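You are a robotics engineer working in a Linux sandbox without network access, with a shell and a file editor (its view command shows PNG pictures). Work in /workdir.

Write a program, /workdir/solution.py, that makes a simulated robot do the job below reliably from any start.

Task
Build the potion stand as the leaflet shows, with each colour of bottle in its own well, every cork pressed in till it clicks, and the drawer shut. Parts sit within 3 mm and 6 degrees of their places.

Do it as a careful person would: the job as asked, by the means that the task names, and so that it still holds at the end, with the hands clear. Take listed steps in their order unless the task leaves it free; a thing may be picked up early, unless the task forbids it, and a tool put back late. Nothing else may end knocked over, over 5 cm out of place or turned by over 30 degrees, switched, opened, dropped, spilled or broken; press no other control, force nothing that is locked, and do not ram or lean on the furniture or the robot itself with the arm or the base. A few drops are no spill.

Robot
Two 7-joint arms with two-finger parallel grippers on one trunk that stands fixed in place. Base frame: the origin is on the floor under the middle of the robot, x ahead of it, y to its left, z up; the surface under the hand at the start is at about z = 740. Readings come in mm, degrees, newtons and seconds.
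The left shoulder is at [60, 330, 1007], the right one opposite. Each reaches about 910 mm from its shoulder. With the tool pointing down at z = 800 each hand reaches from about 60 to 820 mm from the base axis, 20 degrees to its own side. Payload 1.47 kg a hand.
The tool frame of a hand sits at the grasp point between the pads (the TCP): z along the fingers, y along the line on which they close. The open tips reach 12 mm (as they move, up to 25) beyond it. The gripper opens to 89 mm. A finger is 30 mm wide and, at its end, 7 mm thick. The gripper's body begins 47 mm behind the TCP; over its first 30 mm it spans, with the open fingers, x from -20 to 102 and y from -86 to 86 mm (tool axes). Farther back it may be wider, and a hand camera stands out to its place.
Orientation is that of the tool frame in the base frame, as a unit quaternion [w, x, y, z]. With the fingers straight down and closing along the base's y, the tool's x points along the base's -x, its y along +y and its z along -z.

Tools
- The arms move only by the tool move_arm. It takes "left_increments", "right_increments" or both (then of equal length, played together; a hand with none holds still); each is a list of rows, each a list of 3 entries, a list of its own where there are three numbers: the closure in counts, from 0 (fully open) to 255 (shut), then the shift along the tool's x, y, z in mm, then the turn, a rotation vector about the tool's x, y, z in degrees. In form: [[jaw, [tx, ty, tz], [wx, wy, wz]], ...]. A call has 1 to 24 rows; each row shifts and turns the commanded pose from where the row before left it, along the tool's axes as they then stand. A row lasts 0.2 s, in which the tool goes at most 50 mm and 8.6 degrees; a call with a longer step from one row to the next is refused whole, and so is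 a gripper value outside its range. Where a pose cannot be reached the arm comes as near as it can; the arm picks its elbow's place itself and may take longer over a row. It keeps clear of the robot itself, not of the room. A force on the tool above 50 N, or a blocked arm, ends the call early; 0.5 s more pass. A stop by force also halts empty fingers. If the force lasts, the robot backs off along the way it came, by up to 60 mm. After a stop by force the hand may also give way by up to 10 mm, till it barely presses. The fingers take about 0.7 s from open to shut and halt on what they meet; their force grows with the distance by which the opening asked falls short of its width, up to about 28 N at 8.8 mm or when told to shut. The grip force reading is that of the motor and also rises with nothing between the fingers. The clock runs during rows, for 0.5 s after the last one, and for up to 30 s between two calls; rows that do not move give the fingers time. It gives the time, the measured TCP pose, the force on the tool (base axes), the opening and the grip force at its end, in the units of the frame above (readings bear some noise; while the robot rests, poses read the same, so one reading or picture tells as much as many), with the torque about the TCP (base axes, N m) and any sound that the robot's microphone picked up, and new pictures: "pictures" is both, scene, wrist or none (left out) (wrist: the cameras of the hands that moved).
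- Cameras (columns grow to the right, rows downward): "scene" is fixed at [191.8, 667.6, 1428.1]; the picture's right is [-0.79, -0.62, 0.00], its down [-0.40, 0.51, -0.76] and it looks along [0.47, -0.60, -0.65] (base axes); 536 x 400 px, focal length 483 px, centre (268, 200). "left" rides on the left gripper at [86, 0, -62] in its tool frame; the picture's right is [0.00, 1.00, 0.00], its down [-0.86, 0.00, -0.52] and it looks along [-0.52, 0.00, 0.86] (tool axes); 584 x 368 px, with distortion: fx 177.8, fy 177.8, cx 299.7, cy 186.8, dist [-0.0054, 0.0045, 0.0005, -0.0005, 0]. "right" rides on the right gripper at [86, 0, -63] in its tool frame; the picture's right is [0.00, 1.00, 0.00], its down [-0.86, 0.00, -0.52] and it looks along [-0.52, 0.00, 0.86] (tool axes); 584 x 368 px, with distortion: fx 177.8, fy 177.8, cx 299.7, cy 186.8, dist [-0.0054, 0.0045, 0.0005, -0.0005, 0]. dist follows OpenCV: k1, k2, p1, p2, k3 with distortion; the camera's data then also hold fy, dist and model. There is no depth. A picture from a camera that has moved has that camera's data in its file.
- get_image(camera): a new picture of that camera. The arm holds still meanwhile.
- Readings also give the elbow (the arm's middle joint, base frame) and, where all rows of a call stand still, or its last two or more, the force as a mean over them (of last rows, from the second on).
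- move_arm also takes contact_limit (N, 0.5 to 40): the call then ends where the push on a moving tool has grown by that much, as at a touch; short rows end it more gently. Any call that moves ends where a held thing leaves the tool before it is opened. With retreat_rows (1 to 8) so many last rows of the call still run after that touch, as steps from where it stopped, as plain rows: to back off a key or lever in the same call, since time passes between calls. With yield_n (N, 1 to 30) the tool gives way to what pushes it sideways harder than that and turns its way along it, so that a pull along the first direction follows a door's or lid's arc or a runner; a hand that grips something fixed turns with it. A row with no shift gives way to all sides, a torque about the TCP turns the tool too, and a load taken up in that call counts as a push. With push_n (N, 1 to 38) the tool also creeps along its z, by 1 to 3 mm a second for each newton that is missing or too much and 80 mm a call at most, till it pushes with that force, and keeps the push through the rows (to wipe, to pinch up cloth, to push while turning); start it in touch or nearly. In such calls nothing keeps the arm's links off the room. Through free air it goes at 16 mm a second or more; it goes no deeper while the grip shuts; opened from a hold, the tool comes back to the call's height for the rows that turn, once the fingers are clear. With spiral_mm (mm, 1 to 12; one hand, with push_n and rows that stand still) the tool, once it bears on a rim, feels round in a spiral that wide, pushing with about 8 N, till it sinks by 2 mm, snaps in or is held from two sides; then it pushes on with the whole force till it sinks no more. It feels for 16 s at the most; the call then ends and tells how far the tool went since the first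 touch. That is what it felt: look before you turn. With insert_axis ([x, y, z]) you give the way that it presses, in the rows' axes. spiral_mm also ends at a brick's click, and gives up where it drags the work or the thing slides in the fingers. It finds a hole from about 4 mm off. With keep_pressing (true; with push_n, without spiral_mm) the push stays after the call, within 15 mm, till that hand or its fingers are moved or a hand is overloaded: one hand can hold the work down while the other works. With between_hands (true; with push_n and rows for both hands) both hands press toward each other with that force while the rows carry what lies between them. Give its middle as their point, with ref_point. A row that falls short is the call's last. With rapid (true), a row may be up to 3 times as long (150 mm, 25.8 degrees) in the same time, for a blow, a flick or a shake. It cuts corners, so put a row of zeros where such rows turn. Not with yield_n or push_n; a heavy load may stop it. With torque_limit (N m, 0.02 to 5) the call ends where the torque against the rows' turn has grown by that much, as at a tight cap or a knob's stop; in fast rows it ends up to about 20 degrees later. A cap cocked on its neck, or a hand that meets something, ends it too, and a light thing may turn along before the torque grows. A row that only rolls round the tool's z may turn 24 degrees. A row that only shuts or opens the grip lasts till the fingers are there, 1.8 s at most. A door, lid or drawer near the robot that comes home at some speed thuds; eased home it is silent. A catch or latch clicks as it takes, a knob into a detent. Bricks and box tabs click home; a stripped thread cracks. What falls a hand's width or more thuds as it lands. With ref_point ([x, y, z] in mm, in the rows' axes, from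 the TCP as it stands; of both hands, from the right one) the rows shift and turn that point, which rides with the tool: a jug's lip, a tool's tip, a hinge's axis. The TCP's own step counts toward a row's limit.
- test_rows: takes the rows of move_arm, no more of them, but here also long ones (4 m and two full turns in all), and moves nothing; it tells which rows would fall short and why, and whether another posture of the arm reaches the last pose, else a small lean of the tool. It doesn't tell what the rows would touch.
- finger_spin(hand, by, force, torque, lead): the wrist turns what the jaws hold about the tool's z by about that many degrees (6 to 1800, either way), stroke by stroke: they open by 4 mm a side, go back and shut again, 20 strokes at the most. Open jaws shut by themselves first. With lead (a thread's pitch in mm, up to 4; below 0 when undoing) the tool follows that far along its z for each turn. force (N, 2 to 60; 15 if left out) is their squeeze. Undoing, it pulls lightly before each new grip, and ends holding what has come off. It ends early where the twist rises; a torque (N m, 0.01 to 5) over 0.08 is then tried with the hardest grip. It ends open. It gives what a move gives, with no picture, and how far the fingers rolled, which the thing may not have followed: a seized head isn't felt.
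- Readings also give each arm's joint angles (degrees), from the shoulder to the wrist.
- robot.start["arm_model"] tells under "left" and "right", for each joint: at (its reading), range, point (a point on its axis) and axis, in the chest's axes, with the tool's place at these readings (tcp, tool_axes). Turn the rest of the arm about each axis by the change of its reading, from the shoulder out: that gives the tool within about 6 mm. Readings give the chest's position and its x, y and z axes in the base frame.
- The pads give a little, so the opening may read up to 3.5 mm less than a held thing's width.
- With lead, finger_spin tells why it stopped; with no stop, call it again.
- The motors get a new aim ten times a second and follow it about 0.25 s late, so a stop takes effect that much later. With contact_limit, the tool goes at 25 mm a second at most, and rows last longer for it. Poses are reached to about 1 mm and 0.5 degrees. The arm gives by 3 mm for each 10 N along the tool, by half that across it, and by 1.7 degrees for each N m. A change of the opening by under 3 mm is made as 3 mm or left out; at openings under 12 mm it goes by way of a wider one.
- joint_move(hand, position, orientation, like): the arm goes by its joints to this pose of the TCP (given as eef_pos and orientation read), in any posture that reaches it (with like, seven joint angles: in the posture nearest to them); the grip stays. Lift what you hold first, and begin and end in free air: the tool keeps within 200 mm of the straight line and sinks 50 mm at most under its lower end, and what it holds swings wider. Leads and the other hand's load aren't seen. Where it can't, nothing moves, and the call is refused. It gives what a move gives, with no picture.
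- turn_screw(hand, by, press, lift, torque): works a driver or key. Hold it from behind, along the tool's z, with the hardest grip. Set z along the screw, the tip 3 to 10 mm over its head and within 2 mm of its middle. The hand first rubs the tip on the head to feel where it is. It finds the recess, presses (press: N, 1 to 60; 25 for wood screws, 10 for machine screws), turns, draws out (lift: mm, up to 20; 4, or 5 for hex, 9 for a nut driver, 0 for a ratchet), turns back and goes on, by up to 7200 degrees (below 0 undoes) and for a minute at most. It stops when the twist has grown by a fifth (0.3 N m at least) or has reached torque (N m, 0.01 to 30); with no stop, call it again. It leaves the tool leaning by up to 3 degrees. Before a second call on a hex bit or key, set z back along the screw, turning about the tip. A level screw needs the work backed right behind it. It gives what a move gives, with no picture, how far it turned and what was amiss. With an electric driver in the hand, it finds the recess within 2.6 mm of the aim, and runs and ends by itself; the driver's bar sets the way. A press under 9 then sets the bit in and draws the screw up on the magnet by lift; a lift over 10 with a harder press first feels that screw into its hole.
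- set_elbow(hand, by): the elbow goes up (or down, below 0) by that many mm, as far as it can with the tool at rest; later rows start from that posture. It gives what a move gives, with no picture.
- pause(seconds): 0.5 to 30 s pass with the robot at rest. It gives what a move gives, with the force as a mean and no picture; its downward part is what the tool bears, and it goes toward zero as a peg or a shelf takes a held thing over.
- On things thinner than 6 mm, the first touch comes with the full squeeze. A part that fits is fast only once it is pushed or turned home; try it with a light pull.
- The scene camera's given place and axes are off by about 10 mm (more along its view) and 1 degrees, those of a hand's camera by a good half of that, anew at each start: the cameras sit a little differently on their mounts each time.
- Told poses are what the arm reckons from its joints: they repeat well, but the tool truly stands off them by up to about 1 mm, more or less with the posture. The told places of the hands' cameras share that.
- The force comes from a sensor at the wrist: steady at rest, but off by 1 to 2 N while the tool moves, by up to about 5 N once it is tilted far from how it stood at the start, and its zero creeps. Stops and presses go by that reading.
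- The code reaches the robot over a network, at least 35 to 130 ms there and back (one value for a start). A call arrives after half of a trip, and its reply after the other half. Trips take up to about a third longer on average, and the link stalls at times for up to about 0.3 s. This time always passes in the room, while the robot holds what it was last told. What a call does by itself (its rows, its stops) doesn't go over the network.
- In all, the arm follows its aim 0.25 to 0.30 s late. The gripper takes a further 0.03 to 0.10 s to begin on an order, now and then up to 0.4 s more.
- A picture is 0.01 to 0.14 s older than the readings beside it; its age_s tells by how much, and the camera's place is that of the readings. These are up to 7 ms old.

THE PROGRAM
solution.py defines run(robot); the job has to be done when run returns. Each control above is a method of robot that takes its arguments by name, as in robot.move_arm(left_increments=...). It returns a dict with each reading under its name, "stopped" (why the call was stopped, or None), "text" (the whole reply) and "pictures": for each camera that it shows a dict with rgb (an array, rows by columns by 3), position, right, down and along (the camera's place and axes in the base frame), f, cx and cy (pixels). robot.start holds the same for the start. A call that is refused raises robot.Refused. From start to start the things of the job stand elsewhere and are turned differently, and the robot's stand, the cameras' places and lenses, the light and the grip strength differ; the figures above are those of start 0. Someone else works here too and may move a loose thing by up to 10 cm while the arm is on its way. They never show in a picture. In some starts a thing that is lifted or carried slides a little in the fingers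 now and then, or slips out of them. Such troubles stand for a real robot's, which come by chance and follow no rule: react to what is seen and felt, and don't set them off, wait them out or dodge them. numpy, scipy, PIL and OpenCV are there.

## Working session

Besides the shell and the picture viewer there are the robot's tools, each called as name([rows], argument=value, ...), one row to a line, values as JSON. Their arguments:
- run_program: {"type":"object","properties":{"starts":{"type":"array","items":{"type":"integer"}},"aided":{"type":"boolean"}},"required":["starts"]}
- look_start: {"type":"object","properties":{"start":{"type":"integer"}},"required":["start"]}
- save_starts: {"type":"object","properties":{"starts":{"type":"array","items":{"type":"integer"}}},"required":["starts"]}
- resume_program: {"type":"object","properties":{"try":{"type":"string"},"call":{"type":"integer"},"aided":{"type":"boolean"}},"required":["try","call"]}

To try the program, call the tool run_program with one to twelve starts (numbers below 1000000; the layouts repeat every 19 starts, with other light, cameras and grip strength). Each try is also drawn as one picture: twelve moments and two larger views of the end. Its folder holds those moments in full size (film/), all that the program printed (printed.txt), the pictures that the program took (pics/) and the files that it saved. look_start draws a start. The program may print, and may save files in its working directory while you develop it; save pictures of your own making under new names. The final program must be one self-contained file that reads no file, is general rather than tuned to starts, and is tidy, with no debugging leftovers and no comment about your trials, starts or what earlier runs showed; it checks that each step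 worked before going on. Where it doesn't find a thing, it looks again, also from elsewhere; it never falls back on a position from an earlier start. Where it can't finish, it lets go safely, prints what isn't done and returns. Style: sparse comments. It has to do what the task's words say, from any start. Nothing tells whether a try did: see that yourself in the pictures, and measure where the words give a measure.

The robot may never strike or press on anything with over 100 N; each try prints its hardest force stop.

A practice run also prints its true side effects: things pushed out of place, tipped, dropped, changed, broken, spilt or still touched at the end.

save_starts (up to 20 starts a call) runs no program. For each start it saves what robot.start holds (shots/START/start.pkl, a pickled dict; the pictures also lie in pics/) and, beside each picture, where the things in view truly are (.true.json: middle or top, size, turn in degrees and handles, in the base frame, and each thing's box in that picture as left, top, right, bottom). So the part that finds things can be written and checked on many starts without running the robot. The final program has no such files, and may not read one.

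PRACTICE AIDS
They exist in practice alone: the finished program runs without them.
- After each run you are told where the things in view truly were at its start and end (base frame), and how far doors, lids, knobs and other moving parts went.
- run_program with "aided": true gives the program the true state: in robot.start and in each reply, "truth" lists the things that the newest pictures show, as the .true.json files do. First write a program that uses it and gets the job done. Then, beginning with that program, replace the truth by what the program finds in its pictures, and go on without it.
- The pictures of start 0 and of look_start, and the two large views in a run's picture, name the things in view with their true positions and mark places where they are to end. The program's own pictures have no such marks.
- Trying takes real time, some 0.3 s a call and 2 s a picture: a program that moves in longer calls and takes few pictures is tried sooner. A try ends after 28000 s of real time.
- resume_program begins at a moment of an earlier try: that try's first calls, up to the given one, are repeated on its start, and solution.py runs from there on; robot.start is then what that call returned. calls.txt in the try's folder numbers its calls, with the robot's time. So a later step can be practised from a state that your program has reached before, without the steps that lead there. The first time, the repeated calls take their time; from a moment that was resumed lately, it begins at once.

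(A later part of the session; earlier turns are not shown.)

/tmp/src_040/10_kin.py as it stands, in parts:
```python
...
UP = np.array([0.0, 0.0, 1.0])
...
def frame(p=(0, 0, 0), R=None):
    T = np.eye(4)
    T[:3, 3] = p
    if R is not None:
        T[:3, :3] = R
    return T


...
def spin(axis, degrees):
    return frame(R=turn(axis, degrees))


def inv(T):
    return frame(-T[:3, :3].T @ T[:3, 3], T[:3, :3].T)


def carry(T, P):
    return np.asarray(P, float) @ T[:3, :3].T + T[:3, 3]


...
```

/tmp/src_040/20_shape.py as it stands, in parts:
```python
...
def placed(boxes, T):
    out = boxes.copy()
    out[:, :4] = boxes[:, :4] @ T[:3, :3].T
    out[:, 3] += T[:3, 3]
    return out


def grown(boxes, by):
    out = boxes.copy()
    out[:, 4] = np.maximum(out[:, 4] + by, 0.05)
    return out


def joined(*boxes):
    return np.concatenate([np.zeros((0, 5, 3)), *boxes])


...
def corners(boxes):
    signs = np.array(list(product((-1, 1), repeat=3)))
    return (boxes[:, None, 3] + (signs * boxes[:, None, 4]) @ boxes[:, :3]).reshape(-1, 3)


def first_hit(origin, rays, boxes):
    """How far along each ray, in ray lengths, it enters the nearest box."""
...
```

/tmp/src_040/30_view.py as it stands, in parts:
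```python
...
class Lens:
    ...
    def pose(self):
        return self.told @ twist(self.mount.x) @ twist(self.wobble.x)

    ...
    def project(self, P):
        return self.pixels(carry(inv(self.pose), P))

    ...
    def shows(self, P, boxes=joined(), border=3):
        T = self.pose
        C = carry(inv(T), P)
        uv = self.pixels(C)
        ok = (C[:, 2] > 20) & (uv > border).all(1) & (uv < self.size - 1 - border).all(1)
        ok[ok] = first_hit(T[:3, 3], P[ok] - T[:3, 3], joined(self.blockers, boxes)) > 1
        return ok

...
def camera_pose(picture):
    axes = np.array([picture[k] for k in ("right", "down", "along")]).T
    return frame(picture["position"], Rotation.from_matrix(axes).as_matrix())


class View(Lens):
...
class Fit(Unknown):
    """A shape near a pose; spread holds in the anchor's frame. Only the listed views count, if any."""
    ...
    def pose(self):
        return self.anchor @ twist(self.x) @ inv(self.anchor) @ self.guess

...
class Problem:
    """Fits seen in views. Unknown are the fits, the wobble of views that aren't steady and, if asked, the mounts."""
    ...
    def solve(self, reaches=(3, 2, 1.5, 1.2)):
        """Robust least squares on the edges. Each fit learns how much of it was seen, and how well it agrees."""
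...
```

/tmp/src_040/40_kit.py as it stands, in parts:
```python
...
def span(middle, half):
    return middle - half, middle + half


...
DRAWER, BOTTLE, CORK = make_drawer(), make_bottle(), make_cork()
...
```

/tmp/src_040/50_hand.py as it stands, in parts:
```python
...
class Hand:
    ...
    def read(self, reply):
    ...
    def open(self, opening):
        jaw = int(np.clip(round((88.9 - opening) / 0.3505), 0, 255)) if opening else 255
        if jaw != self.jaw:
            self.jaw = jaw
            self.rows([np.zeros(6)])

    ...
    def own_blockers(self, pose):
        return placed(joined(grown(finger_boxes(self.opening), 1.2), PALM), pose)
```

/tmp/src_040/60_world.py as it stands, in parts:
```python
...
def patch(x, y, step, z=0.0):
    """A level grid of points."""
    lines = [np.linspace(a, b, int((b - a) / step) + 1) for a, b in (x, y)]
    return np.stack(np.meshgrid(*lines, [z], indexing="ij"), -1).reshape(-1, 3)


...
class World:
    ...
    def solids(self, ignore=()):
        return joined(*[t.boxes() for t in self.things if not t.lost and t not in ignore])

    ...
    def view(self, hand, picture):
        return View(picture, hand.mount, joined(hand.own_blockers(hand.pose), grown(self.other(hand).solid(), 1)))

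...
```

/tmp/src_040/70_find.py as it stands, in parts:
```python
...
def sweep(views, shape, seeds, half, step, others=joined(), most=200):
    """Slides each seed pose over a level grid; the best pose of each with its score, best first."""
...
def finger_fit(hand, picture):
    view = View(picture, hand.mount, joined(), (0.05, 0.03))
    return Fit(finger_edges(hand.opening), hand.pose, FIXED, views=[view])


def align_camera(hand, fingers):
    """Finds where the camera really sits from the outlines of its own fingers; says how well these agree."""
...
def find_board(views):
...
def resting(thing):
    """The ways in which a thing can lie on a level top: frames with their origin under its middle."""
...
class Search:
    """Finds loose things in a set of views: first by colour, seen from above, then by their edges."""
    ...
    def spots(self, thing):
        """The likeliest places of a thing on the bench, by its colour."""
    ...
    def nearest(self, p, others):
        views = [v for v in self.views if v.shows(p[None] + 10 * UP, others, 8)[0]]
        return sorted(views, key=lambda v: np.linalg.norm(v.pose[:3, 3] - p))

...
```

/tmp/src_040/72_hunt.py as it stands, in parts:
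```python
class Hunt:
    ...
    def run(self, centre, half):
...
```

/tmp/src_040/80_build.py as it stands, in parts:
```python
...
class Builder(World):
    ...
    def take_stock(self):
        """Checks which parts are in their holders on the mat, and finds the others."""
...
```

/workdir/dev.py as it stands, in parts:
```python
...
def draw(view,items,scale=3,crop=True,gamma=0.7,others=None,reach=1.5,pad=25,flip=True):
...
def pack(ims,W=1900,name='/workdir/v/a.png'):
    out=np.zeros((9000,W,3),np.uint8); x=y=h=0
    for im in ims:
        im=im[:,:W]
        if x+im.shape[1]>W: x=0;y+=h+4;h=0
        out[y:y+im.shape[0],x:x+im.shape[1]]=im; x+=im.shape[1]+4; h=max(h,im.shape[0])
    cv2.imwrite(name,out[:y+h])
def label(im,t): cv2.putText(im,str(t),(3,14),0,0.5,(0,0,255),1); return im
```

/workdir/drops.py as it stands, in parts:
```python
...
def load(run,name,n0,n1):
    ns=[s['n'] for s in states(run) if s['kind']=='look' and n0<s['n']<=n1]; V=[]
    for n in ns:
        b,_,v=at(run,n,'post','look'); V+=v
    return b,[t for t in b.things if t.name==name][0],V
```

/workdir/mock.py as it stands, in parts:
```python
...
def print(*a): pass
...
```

```bash
cd /workdir && head -c 1800 runs/041_start116/calls.txt; echo; cat runs/041_start116/pics/023_left.json; echo; cat harness.py; cat dev.py | head -80; ls shots
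```

```text
1 1.4 s move_arm
2 1.6 s get_image
3 2.6 s move_arm
4 2.8 s get_image
5 3.9 s move_arm
6 4.1 s get_image
7 6.0 s move_arm
8 6.2 s get_image
9 7.5 s move_arm
10 7.6 s get_image
11 8.9 s move_arm
12 9.0 s get_image
13 17.1 s joint_move
14 18.9 s joint_move
15 20.7 s joint_move
16 22.5 s joint_move
17 24.3 s joint_move
18 26.3 s joint_move
19 27.4 s pause
20 27.5 s get_image
21 29.3 s joint_move
22 31.0 s joint_move
23 32.7 s joint_move
24 34.4 s joint_move
25 36.1 s joint_move
26 37.8 s joint_move
27 38.9 s pause
28 39.0 s get_image
29 40.6 s joint_move
30 42.1 s move_arm
31 42.2 s get_image
32 44.0 s move_arm
33 45.7 s joint_move
34 47.4 s joint_move
35 49.1 s joint_move
36 50.2 s pause
37 52.0 s joint_move
38 53.7 s joint_move
39 55.4 s joint_move
40 57.0 s joint_move
41 58.7 s joint_move
42 60.4 s joint_move
43 61.5 s move_arm
44 61.6 s get_image
45 64.3 s joint_move
46 66.8 s joint_move
47 67.9 s pause
48 69.6 s joint_move
49 71.5 s joint_move
50 73.3 s joint_move
51 75.0 s joint_move
52 76.2 s pause
53 76.3 s get_image
54 77.6 s move_arm
55 77.8 s get_image
56 79.5 s move_arm
57 81.3 s joint_move
58 83.1 s joint_move
59 84.9 s joint_move
60 86.7 s joint_move
61 88.6 s joint_move
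62 90.4 s joint_move
63 91.5 s pause
64 91.7 s get_image
65 92.8 s move_arm
66 94.4 s joint_move
67 96.1 s joint_move
68 97.2 s move_arm
69 97.4 s get_image
70 99.1 s joint_move
71 101.5 s joint_move
72 102.6 s pause
73 102.7 s get_image
74 104.6 s move_arm
75 106.1 s joint_move
76 107.8 s joint_move
77 108.8 s move_arm
78 108.9 s get_image
79 111.0 s joint_move
80 112.1 s pause
81 114.5 s joint_move
82 116.8 s joint_move
83 118.0 s pause
84 118.1 s get_image
85 120.0 s joint_move
86 121.8 s move_arm
87 122.0 s get_image
88 123.8 s joint_move
89 125.5 s joint_move
90 127.2 s joint_move
91 128
{"position": [424.0, 216.5, 970.6], "right": [0.9988, 0.0504, -0.0005], "down": [0.0466, -0.9192, 0.391], "along": [0.0193, -0.3906, -0.9204], "f": 177.8, "cx": 299.7, "cy": 186.8, "fy": 177.8, "dist": [-0.0054, 0.0045, 0.0005, -0.0005, 0], "model": "radial", "age_s": 0.016}


# ================= development harness (not part of the final program)
import pickle as _pk, json as _js, os as _os, time as _tm, copy as _cp, traceback as _tb
np.set_printoptions(precision=2, suppress=True, linewidth=170, legacy="1.25")
def _pack(r):
    if not isinstance(r, dict) or not r.get('pictures'): return r
    return dict(r, pictures={k: dict(p, rgb=cv2.imencode('.png', p['rgb'])[1]) for k, p in r['pictures'].items()})
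def _unpack(r):
    if not isinstance(r, dict) or not r.get('pictures'): return r
    return dict(r, pictures={k: dict(p, rgb=cv2.imdecode(p['rgb'], 1)) for k, p in r['pictures'].items()})
def _load(path):
    out = []
    with open(path + '/log.pkl', 'rb') as f:
        while True:
            try: out.append(_pk.load(f))
            except Exception: return out
class EndOfLog(BaseException): pass
class _Refused(Exception): pass
class Tape:
    """Replays a log up to a call, then goes on with the live robot, recording."""
    def __init__(s, robot=None, path=None, upto=None):
        s.robot, s.n, s.clock = robot, 0, 0
        s.Refused = robot.Refused if robot else _Refused
        s.old = _load(path) if path else []
        if upto is not None: s.old = s.old[:upto + 1]
        s.start = _unpack(s.old[0]) if s.old else robot.start
        s.f = open('log.pkl', 'wb') if robot else None
        s.put(_pack(s.start))
    def put(s, x):
        if s.f: _pk.dump(x, s.f); s.f.flush()
    def __getattr__(s, name):
        def call(**kw):
            s.n += 1
            if s.n < len(s.old):
                nm, k0, r = s.old[s.n]
                if nm != name or k0.get('hand', k0.get('camera')) != kw.get('hand', kw.get('camera')): raise EndOfLog(f'call {s.n}: log has {nm}, program wants {name}')
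                s.put((nm, k0, r)); r = _unpack(r)
            elif s.robot is None: raise EndOfLog(f'end of log at {s.n}')
            else:
                try: r = getattr(s.robot, name)(**kw)
                except s.Refused as e: r = str(e)
                s.put((name, kw, _pack(r)))
            if isinstance(r, str): raise s.Refused(r)
            s.clock = r.get('clock', s.clock)
            return r
        return call
import builtins as _bi
TAPE = None
def print(*a, **k):
    _bi.print(f'[{TAPE.n} {TAPE.clock:.0f}s]' if TAPE else '', *[round(float(x), 2) if isinstance(x, (float, np.floating)) else x for x in a], flush=True, **k)
_LOG = None
def log(*a):
    global _LOG
    f = lambda x: round(float(x), 2) if isinstance(x, (float, np.floating)) else x.round(1) if isinstance(x, np.ndarray) else x
    if TAPE and TAPE.robot:
        _LOG = _LOG or open('trace.txt', 'w')
        _bi.print(f'[{TAPE.n} {TAPE.clock:.0f}s]', *map(f, a), file=_LOG, flush=True)
    else: _bi.print(*map(f, a))
def sound(hand):
    return [l for l in hand.text.splitlines() if not l.startswith(("left", "right", "chest", "clock", "stopped in row"))]
def tell(s):
    z = s.pose[:3, 2]
    return f"{s.hand.side[0]} tilt{np.degrees(np.arccos(min(1, -z[2]))):.0f} az{np.degrees(np.arctan2(z[1], z[0])):.0f} cam{s.pose[2, 0]:.1f} room{s.room:.1f} +{s.opening - s.grip.width:.0f}"
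_run = run
def run(robot):
    global TAPE
    cfg = _js.load(open('/workdir/devcfg.json'))
    resumed = robot.start.get('clock', 0) > 0
    TAPE = Tape(robot, '/workdir/runs/' + cfg['try'] if resumed else None, cfg['call'] if resumed else None)
    if _os.path.exists('/workdir/hook.py'): exec(open('/workdir/hook.py').read(), globals())
    t = _tm.time()
    try: _run(TAPE)
    except BaseException: _bi.print(_tb.format_exc())
    print('real time', _tm.time() - t, 'cpu', _tm.process_time())
_views = []
_om, _ol = Builder.measure, World.look
def _look(s, h):
    v = _ol(s, h); _views.append(v); del _views[:-2]
    _snap(s, 'look', h.side, _state(s), [])
    return v
def _state(s): return [(t.name, None if t.pose is None else t.pose.copy(), t.lost, t.placed) for t in s.things]
def _snap(s, kind, name, pre, wob):
    if TAPE and TAPE.robot:
        with open('states.pkl', 'ab') as f:
            _pk.dump(dict(kind=kind, n=TAPE.n, thing=name, pre=pre, post=_state(s), wob=wob, white=[h.white for h in s.hands],
                          hands=[(h.pose, h.q, h.opening, h.mount.x, h.load and h.load.name, h.width) for h in s.hands]), f)
def _measure(s, thing, *a, **k):
    pre = _state(s)
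    try: return _om(s, thing, *a, **k)
    finally: _snap(s, 'measure', thing and thing.name, pre, [v.wobble.x for v in _views])
World.look, Builder.measure = _look, _measure
import glob,pickle,json,time,sys
for _f in sorted(glob.glob('/workdir/src/*.py')): exec(compile(open(_f).read(),_f,'exec'))
np.set_printoptions(precision=2,suppress=True,linewidth=170)
def draw(view,items,scale=3,crop=True,gamma=0.7,others=None,reach=1.5,pad=25,flip=True):
    im=(255*(np.clip(view.image,0,255)/255)**gamma).astype(np.uint8)[:,:,::-1]
    im=cv2.resize(im,None,fx=scale,fy=scale,interpolation=cv2.INTER_CUBIC); U=[]
    for k,(sh,T) in enumerate(items):
        o=joined(*[placed(grown(s.boxes,.6),t) for j,(s,t) in enumerate(items) if j!=k],*([] if others is None else [others]))
        P,uv,n,b,l=view.outline(sh,T,o)
        if not len(P): continue
        off,st=view.edges(uv,n,b,reach); U.append(uv)
        for p,a,s in zip(uv,off,st):
            cv2.circle(im,tuple(np.rint(((p+.5)*scale-.5)*16).astype(int)),16 if scale>2 else 10,(0,255,0) if s>.2 and abs(a)<.5 else (0,255,255) if s>.2 else (0,0,255),-1,cv2.LINE_AA,4)
    if crop and U:
        U=np.concatenate(U); a=(np.maximum(U.min(0)-pad,0)*scale).astype(int); b=((U.max(0)+pad)*scale).astype(int); im=im[a[1]:b[1],a[0]:b[0]]
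    return np.ascontiguousarray(im[::-1,::-1] if flip and view.size[0]==584 else im)
def pack(ims,W=1900,name='/workdir/v/a.png'):
    out=np.zeros((9000,W,3),np.uint8); x=y=h=0
    for im in ims:
        im=im[:,:W]
        if x+im.shape[1]>W: x=0;y+=h+4;h=0
        out[y:y+im.shape[0],x:x+im.shape[1]]=im; x+=im.shape[1]+4; h=max(h,im.shape[0])
    cv2.imwrite(name,out[:y+h])
def label(im,t): cv2.putText(im,str(t),(3,14),0,0.5,(0,0,255),1); return im
0
1
10
11
12
13
14
15
16
17
18
2
3
4
5
6
7
8
88
9
```

save_starts(starts=[116])

```text
shots/116: start.pkl, pics/000_scene.true.json, pics/000_right.true.json, pics/000_left.true.json
```

```bash
cd /workdir && cat > off2.py <<'EOF'
"""Rebuilds the stock-taking of a final run from its pictures: exec after d.py."""
def picture(run,nm):
    j=glob.glob(f'/workdir/runs/{run}/pics/{nm}*.json')[0]; c=json.load(open(j)); c['rgb']=cv2.imread(j.replace('.json','.png'))[:,:,::-1].copy()
    return c, j.split('_')[-1][:-5]
def pview(b,run,nm,opening=89):
    c,side=picture(run,nm); h=getattr(b,side); h.pose=camera_pose(c)@inv(h.camera); h.opening=opening
    v=View(c,h.mount,h.own_blockers(h.pose)); v.nm=nm
    if not b.board.lost:
        P=carry(b.board.pose,patch((-190,110),span(0,350),20))
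        u,w=np.rint(v.project(P[v.shows(P+UP,b.solids())])).astype(int).T
        if h.white is None or len(u)>150: h.white=np.median(v.image[w,u] if len(u)>20 else v.image.reshape(-1,3),0)
        v.white=h.white
    return v
def rebuild(run,last):
    s=pickle.load(open('/workdir/shots/0/start.pkl','rb'))
    st=run.split('start')[1]
    if os.path.exists(f'/workdir/shots/{st}/start.pkl'): s=pickle.load(open(f'/workdir/shots/{st}/start.pkl','rb'))
    class R: start=s; Refused=_Refused
    b=Builder(R); names=sorted((os.path.basename(j)[:-5] for j in glob.glob(f'/workdir/runs/{run}/pics/*.json')),key=lambda n:int(n.split('_')[0]))
    names=[n for n in names if not n.startswith('000')]; views=[]
    for h,ns in zip(b.hands,(names[:3],names[3:6])):
        fs=[]
        for n,o in zip(ns,(18,50,88.9)):
            c,_=picture(run,n); h.pose=camera_pose(c)@inv(h.camera); h.opening=o; fs.append(finger_fit(h,c))
        print('align',align_camera(h,fs)); b.fingers+=fs; views.append(b.view(h,c))
    bd=find_board(views); b.board.pose,b.board.lost=bd.pose,False
    keep=[]
    def survey(*a):
        for n in names[6:]:
            if int(n.split('_')[0])>last: break
            keep.append(pview(b,run,n)); yield keep[-1]
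    b.survey=survey; b.take_stock()
    return b,keep
EOF
cat > t89.py <<'EOF'
exec(open('d.py').read()); exec(open('off2.py').read())
b,V=rebuild('041_start116',134)
for c in b.corks: print(c.name,c.lost,c.pose[:3,3],c.pose[:3,2])
pickle.dump(([(t.pose,t.lost) for t in b.things],[(h.mount.x,h.white) for h in b.hands]),open('/tmp/s116.pkl','wb'))
EOF
time python t89.py; python - <<'EOF'
import json
for c in ('scene','left','right'):
    for t in json.load(open(f'/workdir/shots/116/pics/000_{c}.true.json')) if True else []:
        print(c,str(t)[:170])
EOF
```

```text
 align 0.67
 align 0.66
stock [0.86, 0.89, 0.75, 0.84, 0.88, 0.9, 0.83] [ 479.  -120.8  746.1]
hunt [ 497.3 -375.3  746.5] [0. 0. 1.] 0.82 1304.31 674.57
found drawer [ 497.3 -375.3  746.5] [0. 0. 1.] 0.82
found yellow bottle [311.1 266.6 740. ] [-0.  0.  1.] 0.67
found pink bottle [282.9 219.5 746.2] [0. 0. 1.] 0.78
found green bottle [282.  160.5 746.1] [0. 0. 1.] 0.73
found red bottle [395.8  10.9 746.3] [0. 0. 1.] 0.72
found blue bottle [268.9  21.4 752. ] [-1.  0. -0.] 0.59
found cork of the yellow bottle [589.1 142.2 753.5] [-0.7 -0.7 -0. ] 0.67
found cork of the pink bottle [497.4 166.1 747.3] [0. 0. 1.] 0.59
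found cork of the green bottle [363.5 115.3 753.2] [ 0.9  0.5 -0.1] 0.6
found cork of the red bottle [290.5 -45.6 753.3] [-1.  -0.3  0. ] 0.65
found cork of the blue bottle [414.3 222.1 752.5] [-1.   0.2 -0. ] 0.63
 cork of the yellow bottle False [589.1  142.21 753.51] [-0.7  -0.71 -0.02]
 cork of the pink bottle False [497.42 166.11 747.3 ] [0.01 0.02 1.  ]
 cork of the green bottle False [363.49 115.27 753.21] [ 0.88  0.47 -0.07]
 cork of the red bottle False [290.48 -45.57 753.3 ] [-0.95 -0.31  0.02]
 cork of the blue bottle False [414.27 222.11 752.54] [-0.99  0.17 -0.04]
scene time_s
scene things
left time_s
left things
right time_s
right things
real	0m29.304s
user	0m35.830s
sys	0m0.504s
```

```bash
cd /workdir && python - <<'EOF'
import json
for c in ('scene','left'):
    for t in json.load(open(f'/workdir/shots/116/pics/000_{c}.true.json'))['things']:
        print(c,str(t)[:150])
EOF
cat > t90.py <<'EOF'
exec(open('d.py').read()); exec(open('off2.py').read())
with contextlib.redirect_stdout(io.StringIO()): b,V=rebuild('041_start116',134)
print(b.board.pose, carry(inv(b.board.pose),b.corks[1].pose[:3,3]))
c=b.corks[1]; T=c.pose; c.lost=True
S=Search(b,V,carry(b.board.pose,(-30,20,0)),430)
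for heat,p in S.spots(c): print(heat,p)
p=min((p for _,p in S.spots(c)),key=lambda p:np.linalg.norm(p-T[:3,3]))
others=grown(b.solids([c]),1); views=S.nearest(p,others)[:4]
print([(v.nm,np.linalg.norm(v.pose[:3,3]-p).round()) for v in S.nearest(p,others)])
seeds=[frame(p)@spin('z',a)@r for r in resting(c) for a in range(0,360,360 if abs(r[2,2])>.9 else 20)]
size=20.8; ims=[]
for sc,seed in sweep(views,CORK,seeds,2+size/3,1.5+size/80,others)[:10]:
    f=Fit(CORK,seed,[3,3,2,4,4,10],views=views); Problem(views,[f],others,steady=True).solve()
    print(round(sc,3),seed[:3,3],seed[:3,2],'->',f.pose[:3,3],f.pose[:3,2],round(f.support,2),round(f.seen))
    if len(ims)<20: ims+=[label(draw(v,[(CORK,f.pose)],7,pad=14),f'{v.nm} {f.support:.2f}') for v in views]
pack(ims,1500)
EOF
python t90.py
```

```text
scene {'name': 'potion stand base', 'centre': [480.0, -121.0, 757.0], 'size': [170.0, 120.0, 22.0], 'yaw': -89.0, 'tilt': 0, 'foot_top_z': [746.0, 768.0], '
scene {'name': 'stepped side', 'centre': [506.0, 15.0, 830.0], 'size': [100.0, 6.0, 168.0], 'yaw': 1.0, 'tilt': 0, 'foot_top_z': [746.0, 913.0], 'box': [191
scene {'name': 'stepped side', 'centre': [513.0, -255.0, 830.0], 'size': [100.0, 6.0, 168.0], 'yaw': 1.0, 'tilt': 0, 'foot_top_z': [746.0, 913.0], 'box': [2
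scene {'name': 'three-well shelf', 'centre': [341.0, -384.0, 760.0], 'size': [150.0, 38.0, 10.0], 'yaw': -89.0, 'tilt': 0, 'foot_top_z': [755.0, 765.0], 'bo
scene {'name': 'two-well shelf', 'centre': [416.0, -382.0, 760.0], 'size': [150.0, 38.0, 10.0], 'yaw': -89.0, 'tilt': 0, 'foot_top_z': [755.0, 765.0], 'box'
scene {'name': 'potions sign', 'centre': [566.0, -374.0, 766.0], 'size': [150.0, 3.0, 39.0], 'yaw': -89.0, 'tilt': 0, 'foot_top_z': [746.0, 785.0], 'box': [
scene {'name': 'herb drawer', 'centre': [491.0, -375.0, 762.0], 'size': [117.0, 60.0, 32.0], 'yaw': -89.0, 'tilt': 0, 'foot_top_z': [746.0, 778.0], 'box': [
scene {'name': 'potion bottle', 'centre': [397.0, 12.0, 769.0], 'size': [24.0, 24.0, 46.0], 'yaw': 151.0, 'tilt': 0, 'foot_top_z': [746.0, 792.0], 'box': [2
scene {'name': 'potion bottle', 'centre': [283.0, 161.0, 769.0], 'size': [24.0, 24.0, 46.0], 'yaw': -64.0, 'tilt': 0, 'foot_top_z': [746.0, 792.0], 'box': [
scene {'name': 'potion bottle', 'centre': [247.0, 22.0, 751.0], 'size': [24.0, 24.0, 46.0], 'yaw': -91.0, 'tilt': 92, 'foot_top_z': [735.0, 768.0], 'box': [
scene {'name': 'potion bottle', 'centre': [312.0, 267.0, 763.0], 'size': [24.0, 24.0, 46.0], 'yaw': 169.0, 'tilt': 0, 'foot_top_z': [740.0, 786.0], 'box': [
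scene {'name': 'potion bottle', 'centre': [284.0, 220.0, 769.0], 'size': [24.0, 24.0, 46.0], 'yaw': -146.0, 'tilt': 0, 'foot_top_z': [746.0, 792.0], 'box': 
scene {'name': 'cork', 'centre': [413.0, 223.0, 753.0], 'size': [15.0, 15.0, 21.0], 'yaw': -11.0, 'tilt': 90, 'foot_top_z': [746.0, 761.0], 'box': [160, 252
scene {'name': 'cork', 'centre': [501.0, 169.0, 753.0], 'size': [15.0, 15.0, 21.0], 'yaw': 61.0, 'tilt': 90, 'foot_top_z': [746.0, 761.0], 'box': [158, 210,
scene {'name': 'cork', 'centre': [366.0, 117.0, 753.0], 'size': [15.0, 15.0, 21.0], 'yaw': -151.0, 'tilt': 90, 'foot_top_z': [746.0, 761.0], 'box': [207, 24
scene {'name': 'cork', 'centre': [589.0, 141.0, 753.0], 'size': [15.0, 15.0, 21.0], 'yaw': 46.0, 'tilt': 90, 'foot_top_z': [746.0, 761.0], 'box': [149, 175,
left {'name': 'potion stand base', 'centre': [480.0, -121.0, 757.0], 'size': [170.0, 120.0, 22.0], 'yaw': -89.0, 'tilt': 0, 'foot_top_z': [746.0, 768.0], '
left {'name': 'stepped side', 'centre': [506.0, 15.0, 830.0], 'size': [100.0, 6.0, 168.0], 'yaw': 1.0, 'tilt': 0, 'foot_top_z': [746.0, 913.0], 'box': [223
left {'name': 'stepped side', 'centre': [513.0, -255.0, 830.0], 'size': [100.0, 6.0, 168.0], 'yaw': 1.0, 'tilt': 0, 'foot_top_z': [746.0, 913.0], 'box': [1
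left {'name': 'three-well shelf', 'centre': [341.0, -384.0, 760.0], 'size': [150.0, 38.0, 10.0], 'yaw': -89.0, 'tilt': 0, 'foot_top_z': [755.0, 765.0], 'bo
left {'name': 'two-well shelf', 'centre': [416.0, -382.0, 760.0], 'size': [150.0, 38.0, 10.0], 'yaw': -89.0, 'tilt': 0, 'foot_top_z': [755.0, 765.0], 'box'
left {'name': 'potions sign', 'centre': [566.0, -374.0, 766.0], 'size': [150.0, 3.0, 39.0], 'yaw': -89.0, 'tilt': 0, 'foot_top_z': [746.0, 785.0], 'box': [
left {'name': 'herb drawer', 'centre': [491.0, -375.0, 762.0], 'size': [117.0, 60.0, 32.0], 'yaw': -89.0, 'tilt': 0, 'foot_top_z': [746.0, 778.0], 'box': [
left {'name': 'potion bottle', 'centre': [397.0, 12.0, 769.0], 'size': [24.0, 24.0, 46.0], 'yaw': 151.0, 'tilt': 0, 'foot_top_z': [746.0, 792.0], 'box': [2
left {'name': 'potion bottle', 'centre': [283.0, 161.0, 769.0], 'size': [24.0, 24.0, 46.0], 'yaw': -64.0, 'tilt': 0, 'foot_top_z': [746.0, 792.0]}
left {'name': 'potion bottle', 'centre': [247.0, 22.0, 751.0], 'size': [24.0, 24.0, 46.0], 'yaw': -91.0, 'tilt': 92, 'foot_top_z': [735.0, 768.0]}
left {'name': 'potion bottle', 'centre': [312.0, 267.0, 763.0], 'size': [24.0, 24.0, 46.0], 'yaw': 169.0, 'tilt': 0, 'foot_top_z': [740.0, 786.0]}
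left {'name': 'potion bottle', 'centre': [284.0, 220.0, 769.0], 'size': [24.0, 24.0, 46.0], 'yaw': -146.0, 'tilt': 0, 'foot_top_z': [746.0, 792.0]}
left {'name': 'cork', 'centre': [413.0, 223.0, 753.0], 'size': [15.0, 15.0, 21.0], 'yaw': -11.0, 'tilt': 90, 'foot_top_z': [746.0, 761.0], 'box': [367, 61,
left {'name': 'cork', 'centre': [501.0, 169.0, 753.0], 'size': [15.0, 15.0, 21.0], 'yaw': 61.0, 'tilt': 90, 'foot_top_z': [746.0, 761.0], 'box': [326, 120,
left {'name': 'cork', 'centre': [366.0, 117.0, 753.0], 'size': [15.0, 15.0, 21.0], 'yaw': -151.0, 'tilt': 90, 'foot_top_z': [746.0, 761.0], 'box': [301, 23
left {'name': 'cork', 'centre': [589.0, 141.0, 753.0], 'size': [15.0, 15.0, 21.0], 'yaw': 46.0, 'tilt': 90, 'foot_top_z': [746.0, 761.0], 'box': [310, 162,
 [[   1.     -0.02    0.    479.  ]
 [   0.02    1.      0.   -120.79]
 [  -0.     -0.      1.    746.05]
 [   0.      0.      0.      1.  ]] [ 25.42 286.37   1.42]
 0.79 [498.52 165.97 746.05]
 0.38 [323.52 255.97 740.05]
 0.37 [308.52 283.47 740.05]
 0.36 [321.02 123.47 746.05]
 0.34 [271.02 210.97 746.05]
 0.31 [281.02 233.47 746.05]
 0.31 [323.52 273.47 740.05]
 0.3 [378.52 165.97 746.05]
 0.3 [266.02 148.47 740.05]
 0.29 [268.52   0.97 740.05]
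 0.29 [323.52 175.97 746.05]
 0.29 [271.02 175.97 740.05]
 [('054_left', 228.0), ('023_left', 238.0), ('116_left', 258.0), ('103_left', 270.0), ('034_left', 342.0), ('037_left', 418.0)]
 0.38 [496.62 165.84 758.65] [ 0. -0. -1.] -> [497.93 165.61 757.58] [ 0.05  0.01 -1.  ] 0.44 137
 0.37 [494.86 167.6  754.25] [0. 0. 1.] -> [497.42 166.11 747.3 ] [0.01 0.02 1.  ] 0.59 87
 0.35 [501.24 169.51 753.05] [-0.5  -0.87  0.  ] -> [500.84 169.88 753.83] [-0.5  -0.87  0.02] 0.59 104
 0.32 [501.83 169.01 753.05] [-0.77 -0.64  0.  ] -> [500.94 169.96 753.89] [-0.52 -0.85  0.03] 0.57 104
 0.32 [501.83 162.67 753.05] [-0.77  0.64  0.  ] -> [502.37 160.52 751.54] [-0.72  0.69 -0.05] 0.52 101
 0.31 [500.53 169.77 753.05] [-0.17 -0.98  0.  ] -> [501.11 169.81 753.24] [-0.47 -0.88 -0.01] 0.6 108
 0.3 [502.21 163.33 753.05] [-0.94  0.34  0.  ] -> [503.76 162.59 750.85] [-0.92  0.38 -0.02] 0.53 96
 0.29 [501.24 162.17 753.05] [-0.5   0.87  0.  ] -> [501.77 160.86 752.3 ] [-0.69  0.72 -0.01] 0.49 102
 0.29 [500.8  165.69 753.05] [0.5  0.87 0.  ] -> [500.91 165.17 752.89] [ 0.46  0.89 -0.01] 0.33 102
 0.28 [499.76 165.43 753.05] [0.17 0.98 0.  ] -> [499.38 165.11 752.85] [ 0.16  0.98 -0.09] 0.43 107
```

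View /workdir/v/a.png

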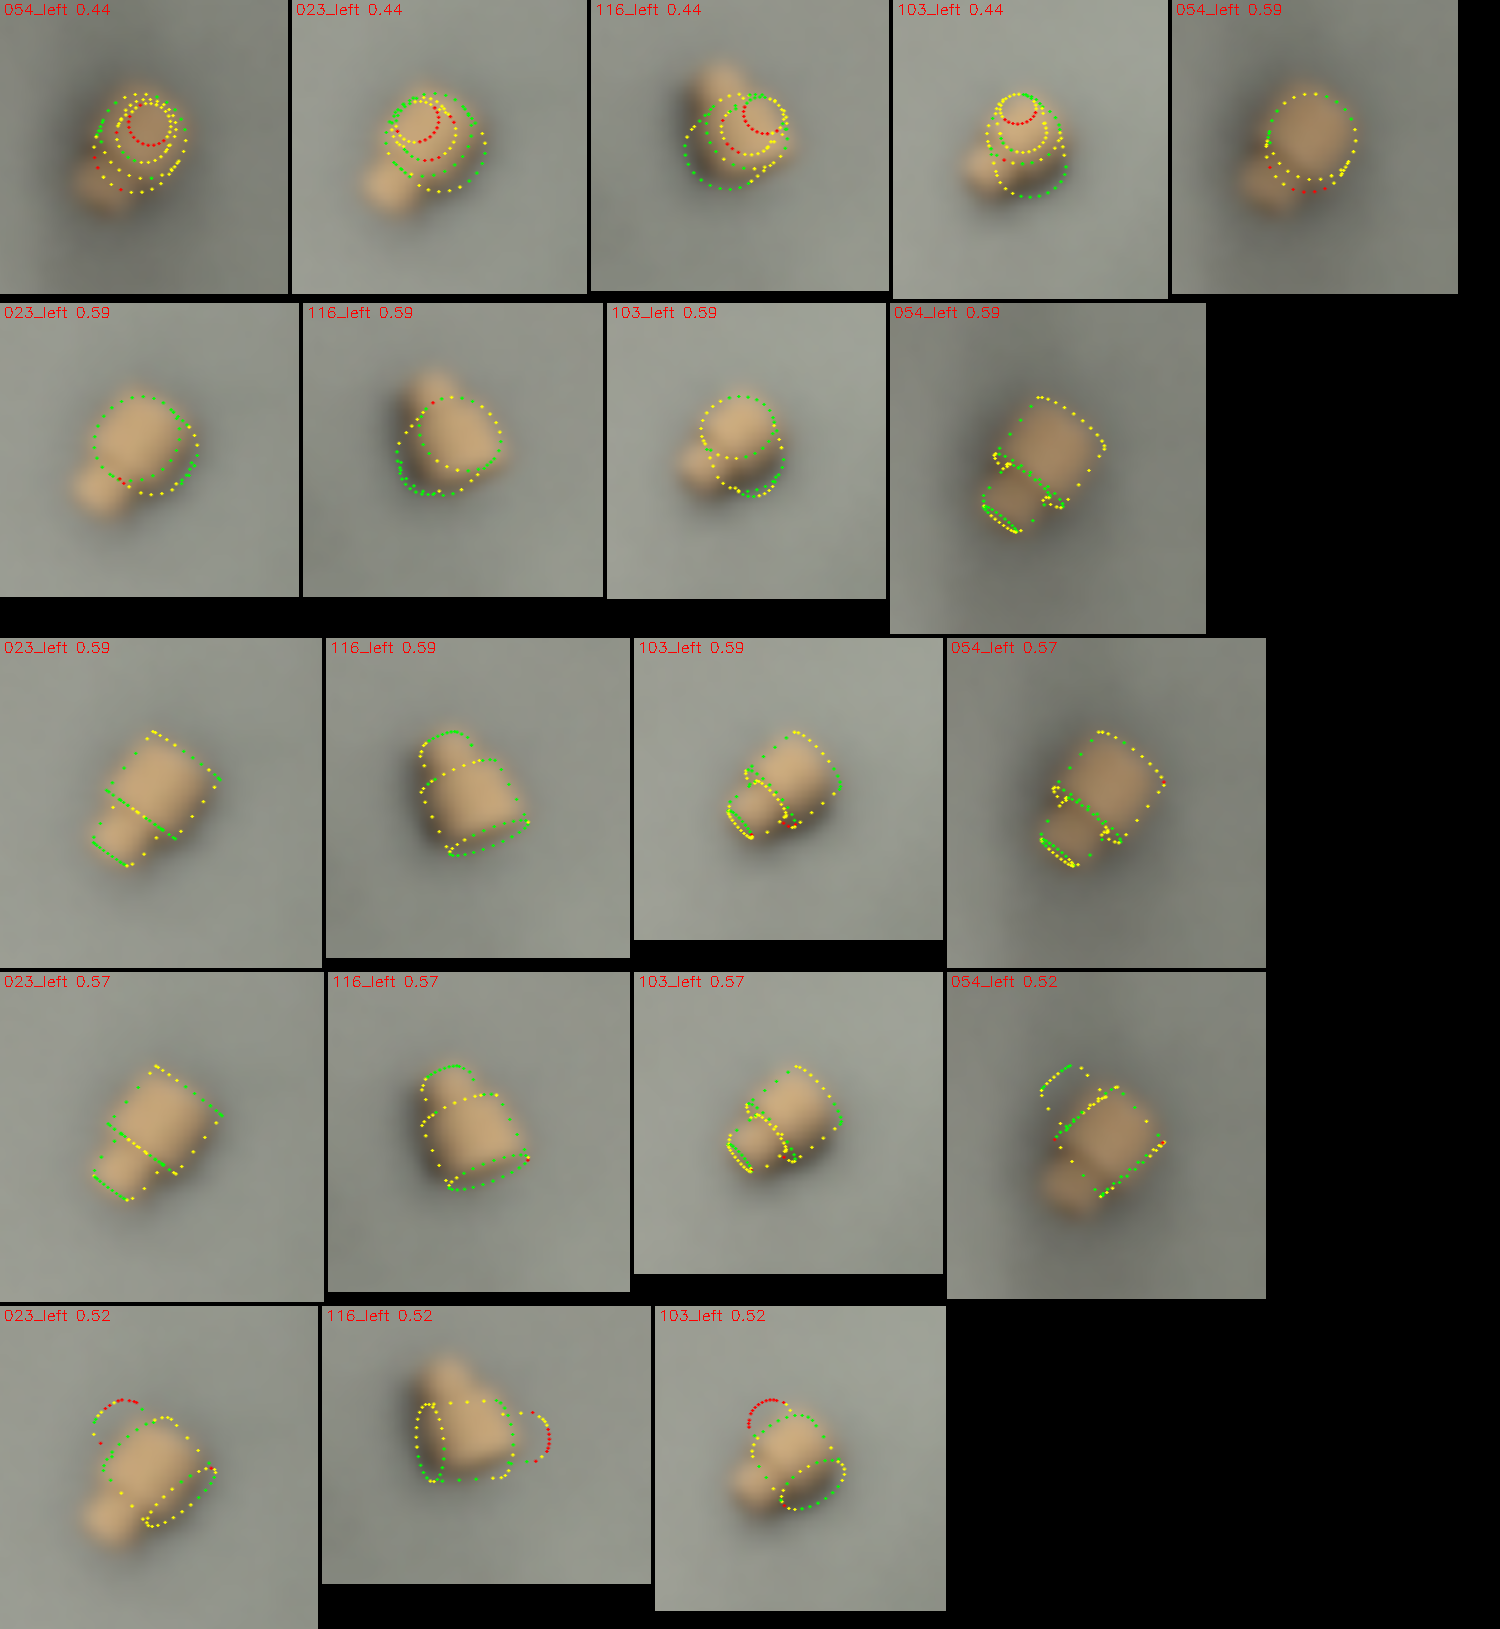

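save_starts(starts=[98,99,100,101,102,103,104,105,106,107,108,109,110,111,112,113,114,115,117,97])

```text
shots/98: start.pkl, pics/000_scene.true.json, pics/000_right.true.json, pics/000_left.true.json
shots/99: start.pkl, pics/000_scene.true.json, pics/000_right.true.json, pics/000_left.true.json
shots/100: start.pkl, pics/000_scene.true.json, pics/000_right.true.json, pics/000_left.true.json
shots/101: start.pkl, pics/000_scene.true.json, pics/000_right.true.json, pics/000_left.true.json
shots/102: start.pkl, pics/000_scene.true.json, pics/000_right.true.json, pics/000_left.true.json
shots/103: start.pkl, pics/000_scene.true.json, pics/000_right.true.json, pics/000_left.true.json
shots/104: start.pkl, pics/000_scene.true.json, pics/000_right.true.json, pics/000_left.true.json
shots/105: start.pkl, pics/000_scene.true.json, pics/000_right.true.json, pics/000_left.true.json
shots/106: start.pkl, pics/000_scene.true.json, pics/000_right.true.json, pics/000_left.true.json
shots/107: start.pkl, pics/000_scene.true.json, pics/000_right.true.json, pics/000_left.true.json
shots/108: start.pkl, pics/000_scene.true.json, pics/000_right.true.json, pics/000_left.true.json
shots/109: start.pkl, pics/000_scene.true.json, pics/000_right.true.json, pics/000_left.true.json
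shots/110: start.pkl, pics/000_scene.true.json, pics/000_right.true.json, pics/000_left.true.json
shots/111: start.pkl, pics/000_scene.true.json, pics/000_right.true.json, pics/000_left.true.json
shots/112: start.pkl, pics/000_scene.true.json, pics/000_right.true.json, pics/000_left.true.json
shots/113: start.pkl, pics/000_scene.true.json, pics/000_right.true.json, pics/000_left.true.json
shots/114: start.pkl, pics/000_scene.true.json, pics/000_right.true.json, pics/000_left.true.json
shots/115: start.pkl, pics/000_scene.true.json, pics/000_right.true.json, pics/000_left.true.json
shots/117: start.pkl, pics/000_scene.true.json, pics/000_right.true.json, pics/000_left.true.json
shots/97: start.pkl, pics/000_scene.true.json, pics/000_right.true.json, pics/000_left.true.json
```

save_starts(starts=[77,78,79,80,81,82,83,84,85,86,87,89,90,91,92,93,94,95,96,76])

```text
shots/77: start.pkl, pics/000_scene.true.json, pics/000_right.true.json, pics/000_left.true.json
shots/78: start.pkl, pics/000_scene.true.json, pics/000_right.true.json, pics/000_left.true.json
shots/79: start.pkl, pics/000_scene.true.json, pics/000_right.true.json, pics/000_left.true.json
shots/80: start.pkl, pics/000_scene.true.json, pics/000_right.true.json, pics/000_left.true.json
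shots/81: start.pkl, pics/000_scene.true.json, pics/000_right.true.json, pics/000_left.true.json
shots/82: start.pkl, pics/000_scene.true.json, pics/000_right.true.json, pics/000_left.true.json
shots/83: start.pkl, pics/000_scene.true.json, pics/000_right.true.json, pics/000_left.true.json
shots/84: start.pkl, pics/000_scene.true.json, pics/000_right.true.json, pics/000_left.true.json
shots/85: start.pkl, pics/000_scene.true.json, pics/000_right.true.json, pics/000_left.true.json
shots/86: start.pkl, pics/000_scene.true.json, pics/000_right.true.json, pics/000_left.true.json
shots/87: start.pkl, pics/000_scene.true.json, pics/000_right.true.json, pics/000_left.true.json
shots/89: start.pkl, pics/000_scene.true.json, pics/000_right.true.json, pics/000_left.true.json
shots/90: start.pkl, pics/000_scene.true.json, pics/000_right.true.json, pics/000_left.true.json
shots/91: start.pkl, pics/000_scene.true.json, pics/000_right.true.json, pics/000_left.true.json
shots/92: start.pkl, pics/000_scene.true.json, pics/000_right.true.json, pics/000_left.true.json
shots/93: start.pkl, pics/000_scene.true.json, pics/000_right.true.json, pics/000_left.true.json
shots/94: start.pkl, pics/000_scene.true.json, pics/000_right.true.json, pics/000_left.true.json
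shots/95: start.pkl, pics/000_scene.true.json, pics/000_right.true.json, pics/000_left.true.json
shots/96: start.pkl, pics/000_scene.true.json, pics/000_right.true.json, pics/000_left.true.json
shots/76: start.pkl, pics/000_scene.true.json, pics/000_right.true.json, pics/000_left.true.json
```

save_starts(starts=[56,57,58,59,60,61,62,63,64,65,66,67,68,69,70,71,72,73,74,75])

```text
shots/56: start.pkl, pics/000_scene.true.json, pics/000_right.true.json, pics/000_left.true.json
shots/57: start.pkl, pics/000_scene.true.json, pics/000_right.true.json, pics/000_left.true.json
shots/58: start.pkl, pics/000_scene.true.json, pics/000_right.true.json, pics/000_left.true.json
shots/59: start.pkl, pics/000_scene.true.json, pics/000_right.true.json, pics/000_left.true.json
shots/60: start.pkl, pics/000_scene.true.json, pics/000_right.true.json, pics/000_left.true.json
shots/61: start.pkl, pics/000_scene.true.json, pics/000_right.true.json, pics/000_left.true.json
shots/62: start.pkl, pics/000_scene.true.json, pics/000_right.true.json, pics/000_left.true.json
shots/63: start.pkl, pics/000_scene.true.json, pics/000_right.true.json, pics/000_left.true.json
shots/64: start.pkl, pics/000_scene.true.json, pics/000_right.true.json, pics/000_left.true.json
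shots/65: start.pkl, pics/000_scene.true.json, pics/000_right.true.json, pics/000_left.true.json
shots/66: start.pkl, pics/000_scene.true.json, pics/000_right.true.json, pics/000_left.true.json
shots/67: start.pkl, pics/000_scene.true.json, pics/000_right.true.json, pics/000_left.true.json
shots/68: start.pkl, pics/000_scene.true.json, pics/000_right.true.json, pics/000_left.true.json
shots/69: start.pkl, pics/000_scene.true.json, pics/000_right.true.json, pics/000_left.true.json
shots/70: start.pkl, pics/000_scene.true.json, pics/000_right.true.json, pics/000_left.true.json
shots/71: start.pkl, pics/000_scene.true.json, pics/000_right.true.json, pics/000_left.true.json
shots/72: start.pkl, pics/000_scene.true.json, pics/000_right.true.json, pics/000_left.true.json
shots/73: start.pkl, pics/000_scene.true.json, pics/000_right.true.json, pics/000_left.true.json
shots/74: start.pkl, pics/000_scene.true.json, pics/000_right.true.json, pics/000_left.true.json
shots/75: start.pkl, pics/000_scene.true.json, pics/000_right.true.json, pics/000_left.true.json
```

save_starts(starts=[38,39,40,41,42,43,44,45,46,47,48,49,50,51,53,54,55])

```text
shots/38: start.pkl, pics/000_scene.true.json, pics/000_right.true.json, pics/000_left.true.json
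shots/39: start.pkl, pics/000_scene.true.json, pics/000_right.true.json, pics/000_left.true.json
shots/40: start.pkl, pics/000_scene.true.json, pics/000_right.true.json, pics/000_left.true.json
shots/41: start.pkl, pics/000_scene.true.json, pics/000_right.true.json, pics/000_left.true.json
shots/42: start.pkl, pics/000_scene.true.json, pics/000_right.true.json, pics/000_left.true.json
shots/43: start.pkl, pics/000_scene.true.json, pics/000_right.true.json, pics/000_left.true.json
shots/44: start.pkl, pics/000_scene.true.json, pics/000_right.true.json, pics/000_left.true.json
shots/45: start.pkl, pics/000_scene.true.json, pics/000_right.true.json, pics/000_left.true.json
shots/46: start.pkl, pics/000_scene.true.json, pics/000_right.true.json, pics/000_left.true.json
shots/47: start.pkl, pics/000_scene.true.json, pics/000_right.true.json, pics/000_left.true.json
shots/48: start.pkl, pics/000_scene.true.json, pics/000_right.true.json, pics/000_left.true.json
shots/49: start.pkl, pics/000_scene.true.json, pics/000_right.true.json, pics/000_left.true.json
shots/50: start.pkl, pics/000_scene.true.json, pics/000_right.true.json, pics/000_left.true.json
shots/51: start.pkl, pics/000_scene.true.json, pics/000_right.true.json, pics/000_left.true.json
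shots/53: start.pkl, pics/000_scene.true.json, pics/000_right.true.json, pics/000_left.true.json
shots/54: start.pkl, pics/000_scene.true.json, pics/000_right.true.json, pics/000_left.true.json
shots/55: start.pkl, pics/000_scene.true.json, pics/000_right.true.json, pics/000_left.true.json
```

```bash
cd /workdir && nproc && mkdir -p /tmp/ds && cat > t91.py <<'EOF'
exec(open('d.py').read()); exec(open('off2.py').read())
def last_survey(run):
    ns=sorted((int(os.path.basename(j).split('_')[0]),j[:-5].split('_')[-1]) for j in glob.glob(f'/workdir/runs/{run}/pics/*.json'))[9:]
    for k,(a,b_) in enumerate(zip(ns,ns[1:])):
        if b_[0]==a[0]+1 and a[1]!=b_[1]: return ns[min(k-2,12)][0]
run=sys.argv[1]
with contextlib.redirect_stdout(io.StringIO()): b,V=rebuild(run,last_survey(run))
pickle.dump(([(t.pose,t.lost) for t in b.things],[(h.mount.x,h.white) for h in b.hands],[(v.nm,v.wobble.x,v.white) for v in V]),open(f'/tmp/ds/{run}.pkl','wb'))
EOF
ls runs | grep -E '^0(29|30|31|32|33|34|35|39|40|41)_' | grep -v 032_start60 > /tmp/ds/list; wc -l /tmp/ds/list
time (cat /tmp/ds/list | OMP_NUM_THREADS=1 OPENBLAS_NUM_THREADS=1 xargs -P $(nproc) -n1 python t91.py 2>&1 | tail -20)
```

```text
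2
79 /tmp/ds/list
Still running in the background as job /tmp/bash_jobs.1000/490e95f99ee1 (pid 14734).
```

```bash
cd /workdir && cat >> off2.py <<'EOF'
def cached(run):
    st=run.split('start')[1]
    class R: start=pickle.load(open(f'/workdir/shots/{st}/start.pkl','rb')); Refused=_Refused
    b=Builder(R); P,Hs,Vs=pickle.load(open(f'/tmp/ds/{run}.pkl','rb')); V=[]
    for t,p in zip(b.things,P): t.pose,t.lost=p
    for h,p in zip(b.hands,Hs): h.mount.x,h.white=p
    for nm,w,wh in Vs:
        v=pview(b,run,nm); v.wobble.x,v.white=w,wh; V.append(v)
    return b,V
def truths(st):
    out={}
    for f in glob.glob(f'/workdir/shots/{st}/pics/*.true.json'):
        for t in json.load(open(f))['things']: out[(t['name'],*t['centre'])]=t
    return list(out.values())
EOF
cat > t92.py <<'EOF'
# candidates for each true cork/bottle, with features
exec(open('d.py').read()); exec(open('off2.py').read())
run=sys.argv[1]; b,V=cached(run); TR=truths(run.split('start')[1]); out=[]
def regions(view,boxes,p,radius,others):
    eye=view.pose[:3,3]; c=view.project(p); r=radius*view.focal[0]/carry(inv(view.pose),p)[2]
    g=np.linspace(-r,r,31); uv=c+np.array([(a,b_) for a in g for b_ in g if a*a+b_*b_<=r*r])
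    uv=uv[((uv>0)&(uv<view.size-1)).all(1)]
    rays=view.rays(uv); d=first_hit(eye,rays,boxes); o=first_hit(eye,rays,joined(view.blockers,others))
    rgb=cv2.remap(view.image,np.float32(uv[None]),None,cv2.INTER_LINEAR)[0]
    return np.float16(rgb),d<o,(o<np.inf)&~(d<o),view.white
for t in TR:
    if t['name'] not in('cork','potion bottle'): continue
    grp=b.corks if t['name']=='cork' else b.bottles
    mid=lambda T,sh:carry(T,(0,0,2.2 if sh is CORK else 23))
    c=min((c for c in grp if not c.lost),key=lambda c:np.linalg.norm(mid(c.pose,c.shape)-t['centre']))
    if np.linalg.norm(mid(c.pose,c.shape)-t['centre'])>25: out.append(dict(run=run,truth=t,missed=True)); continue
    T=c.pose; c.lost=True
    S=Search(b,V,np.array(t['centre']),80); sp=S.spots(c)
    if sp:
        p=min((p for _,p in sp),key=lambda p:np.linalg.norm(p[:2]-t['centre'][:2]))
        others=grown(b.solids([c]),1); views=S.nearest(p,others)[:4]; size=np.ptp(corners(c.shape.boxes),axis=0).max()
        seeds=[frame(p)@spin('z',a)@r for r in resting(c) for a in range(0,360,360 if abs(r[2,2])>.9 else 20)]
        C=[]
        for sc,seed in sweep(views,c.shape,seeds,2+size/3,1.5+size/80,others)[:9]:
            f=Fit(c.shape,seed,[3,3,2,4,4,10],views=views); Problem(views,[f],others,steady=True).solve()
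            bx=placed(c.shape.boxes,f.pose)
            C.append(dict(sc=sc,seed=seed,pose=f.pose,x=f.x,support=f.support,seen=f.seen,low=corners(bx)[:,2].min()-p[2],
                          reg=[regions(v,bx,p+0.3*size*UP,size*1.0,others) for v in views]))
        out.append(dict(run=run,truth=t,tint=c.tint,C=C,p=p,found=T,views=[v.nm for v in views],wood=p[2]<b.board.pose[2,3]-3))
    c.lost=False
pickle.dump(out,open(f'/tmp/ds/c_{run}.pkl','wb'))
EOF
ls /tmp/ds | wc -l
```

```text
37
```

```bash
cd /workdir && ls /tmp/ds | wc -l; cat /tmp/bash_jobs.1000/490e95f99ee1/rc /tmp/bash_jobs.1000/490e95f99ee1/stdout /tmp/bash_jobs.1000/490e95f99ee1/stderr 2>&1 | tail; cmp solution.py /tmp/final_040.py && echo "solution.py is the tested final build"
```

```text
80
0
2
79 /tmp/ds/list

real	23m16.423s
user	44m51.121s
sys	0m27.109s
solution.py is the tested final build
```

```bash
cd /workdir && time (timeout 560 sh -c "cat /tmp/ds/list | OMP_NUM_THREADS=1 OPENBLAS_NUM_THREADS=1 xargs -P 2 -n1 python t92.py 2>&1 | tail -20"); ls /tmp/ds/c_* | wc -l
```

```text
79
real	6m45.825s
user	12m47.076s
sys	0m23.403s
```

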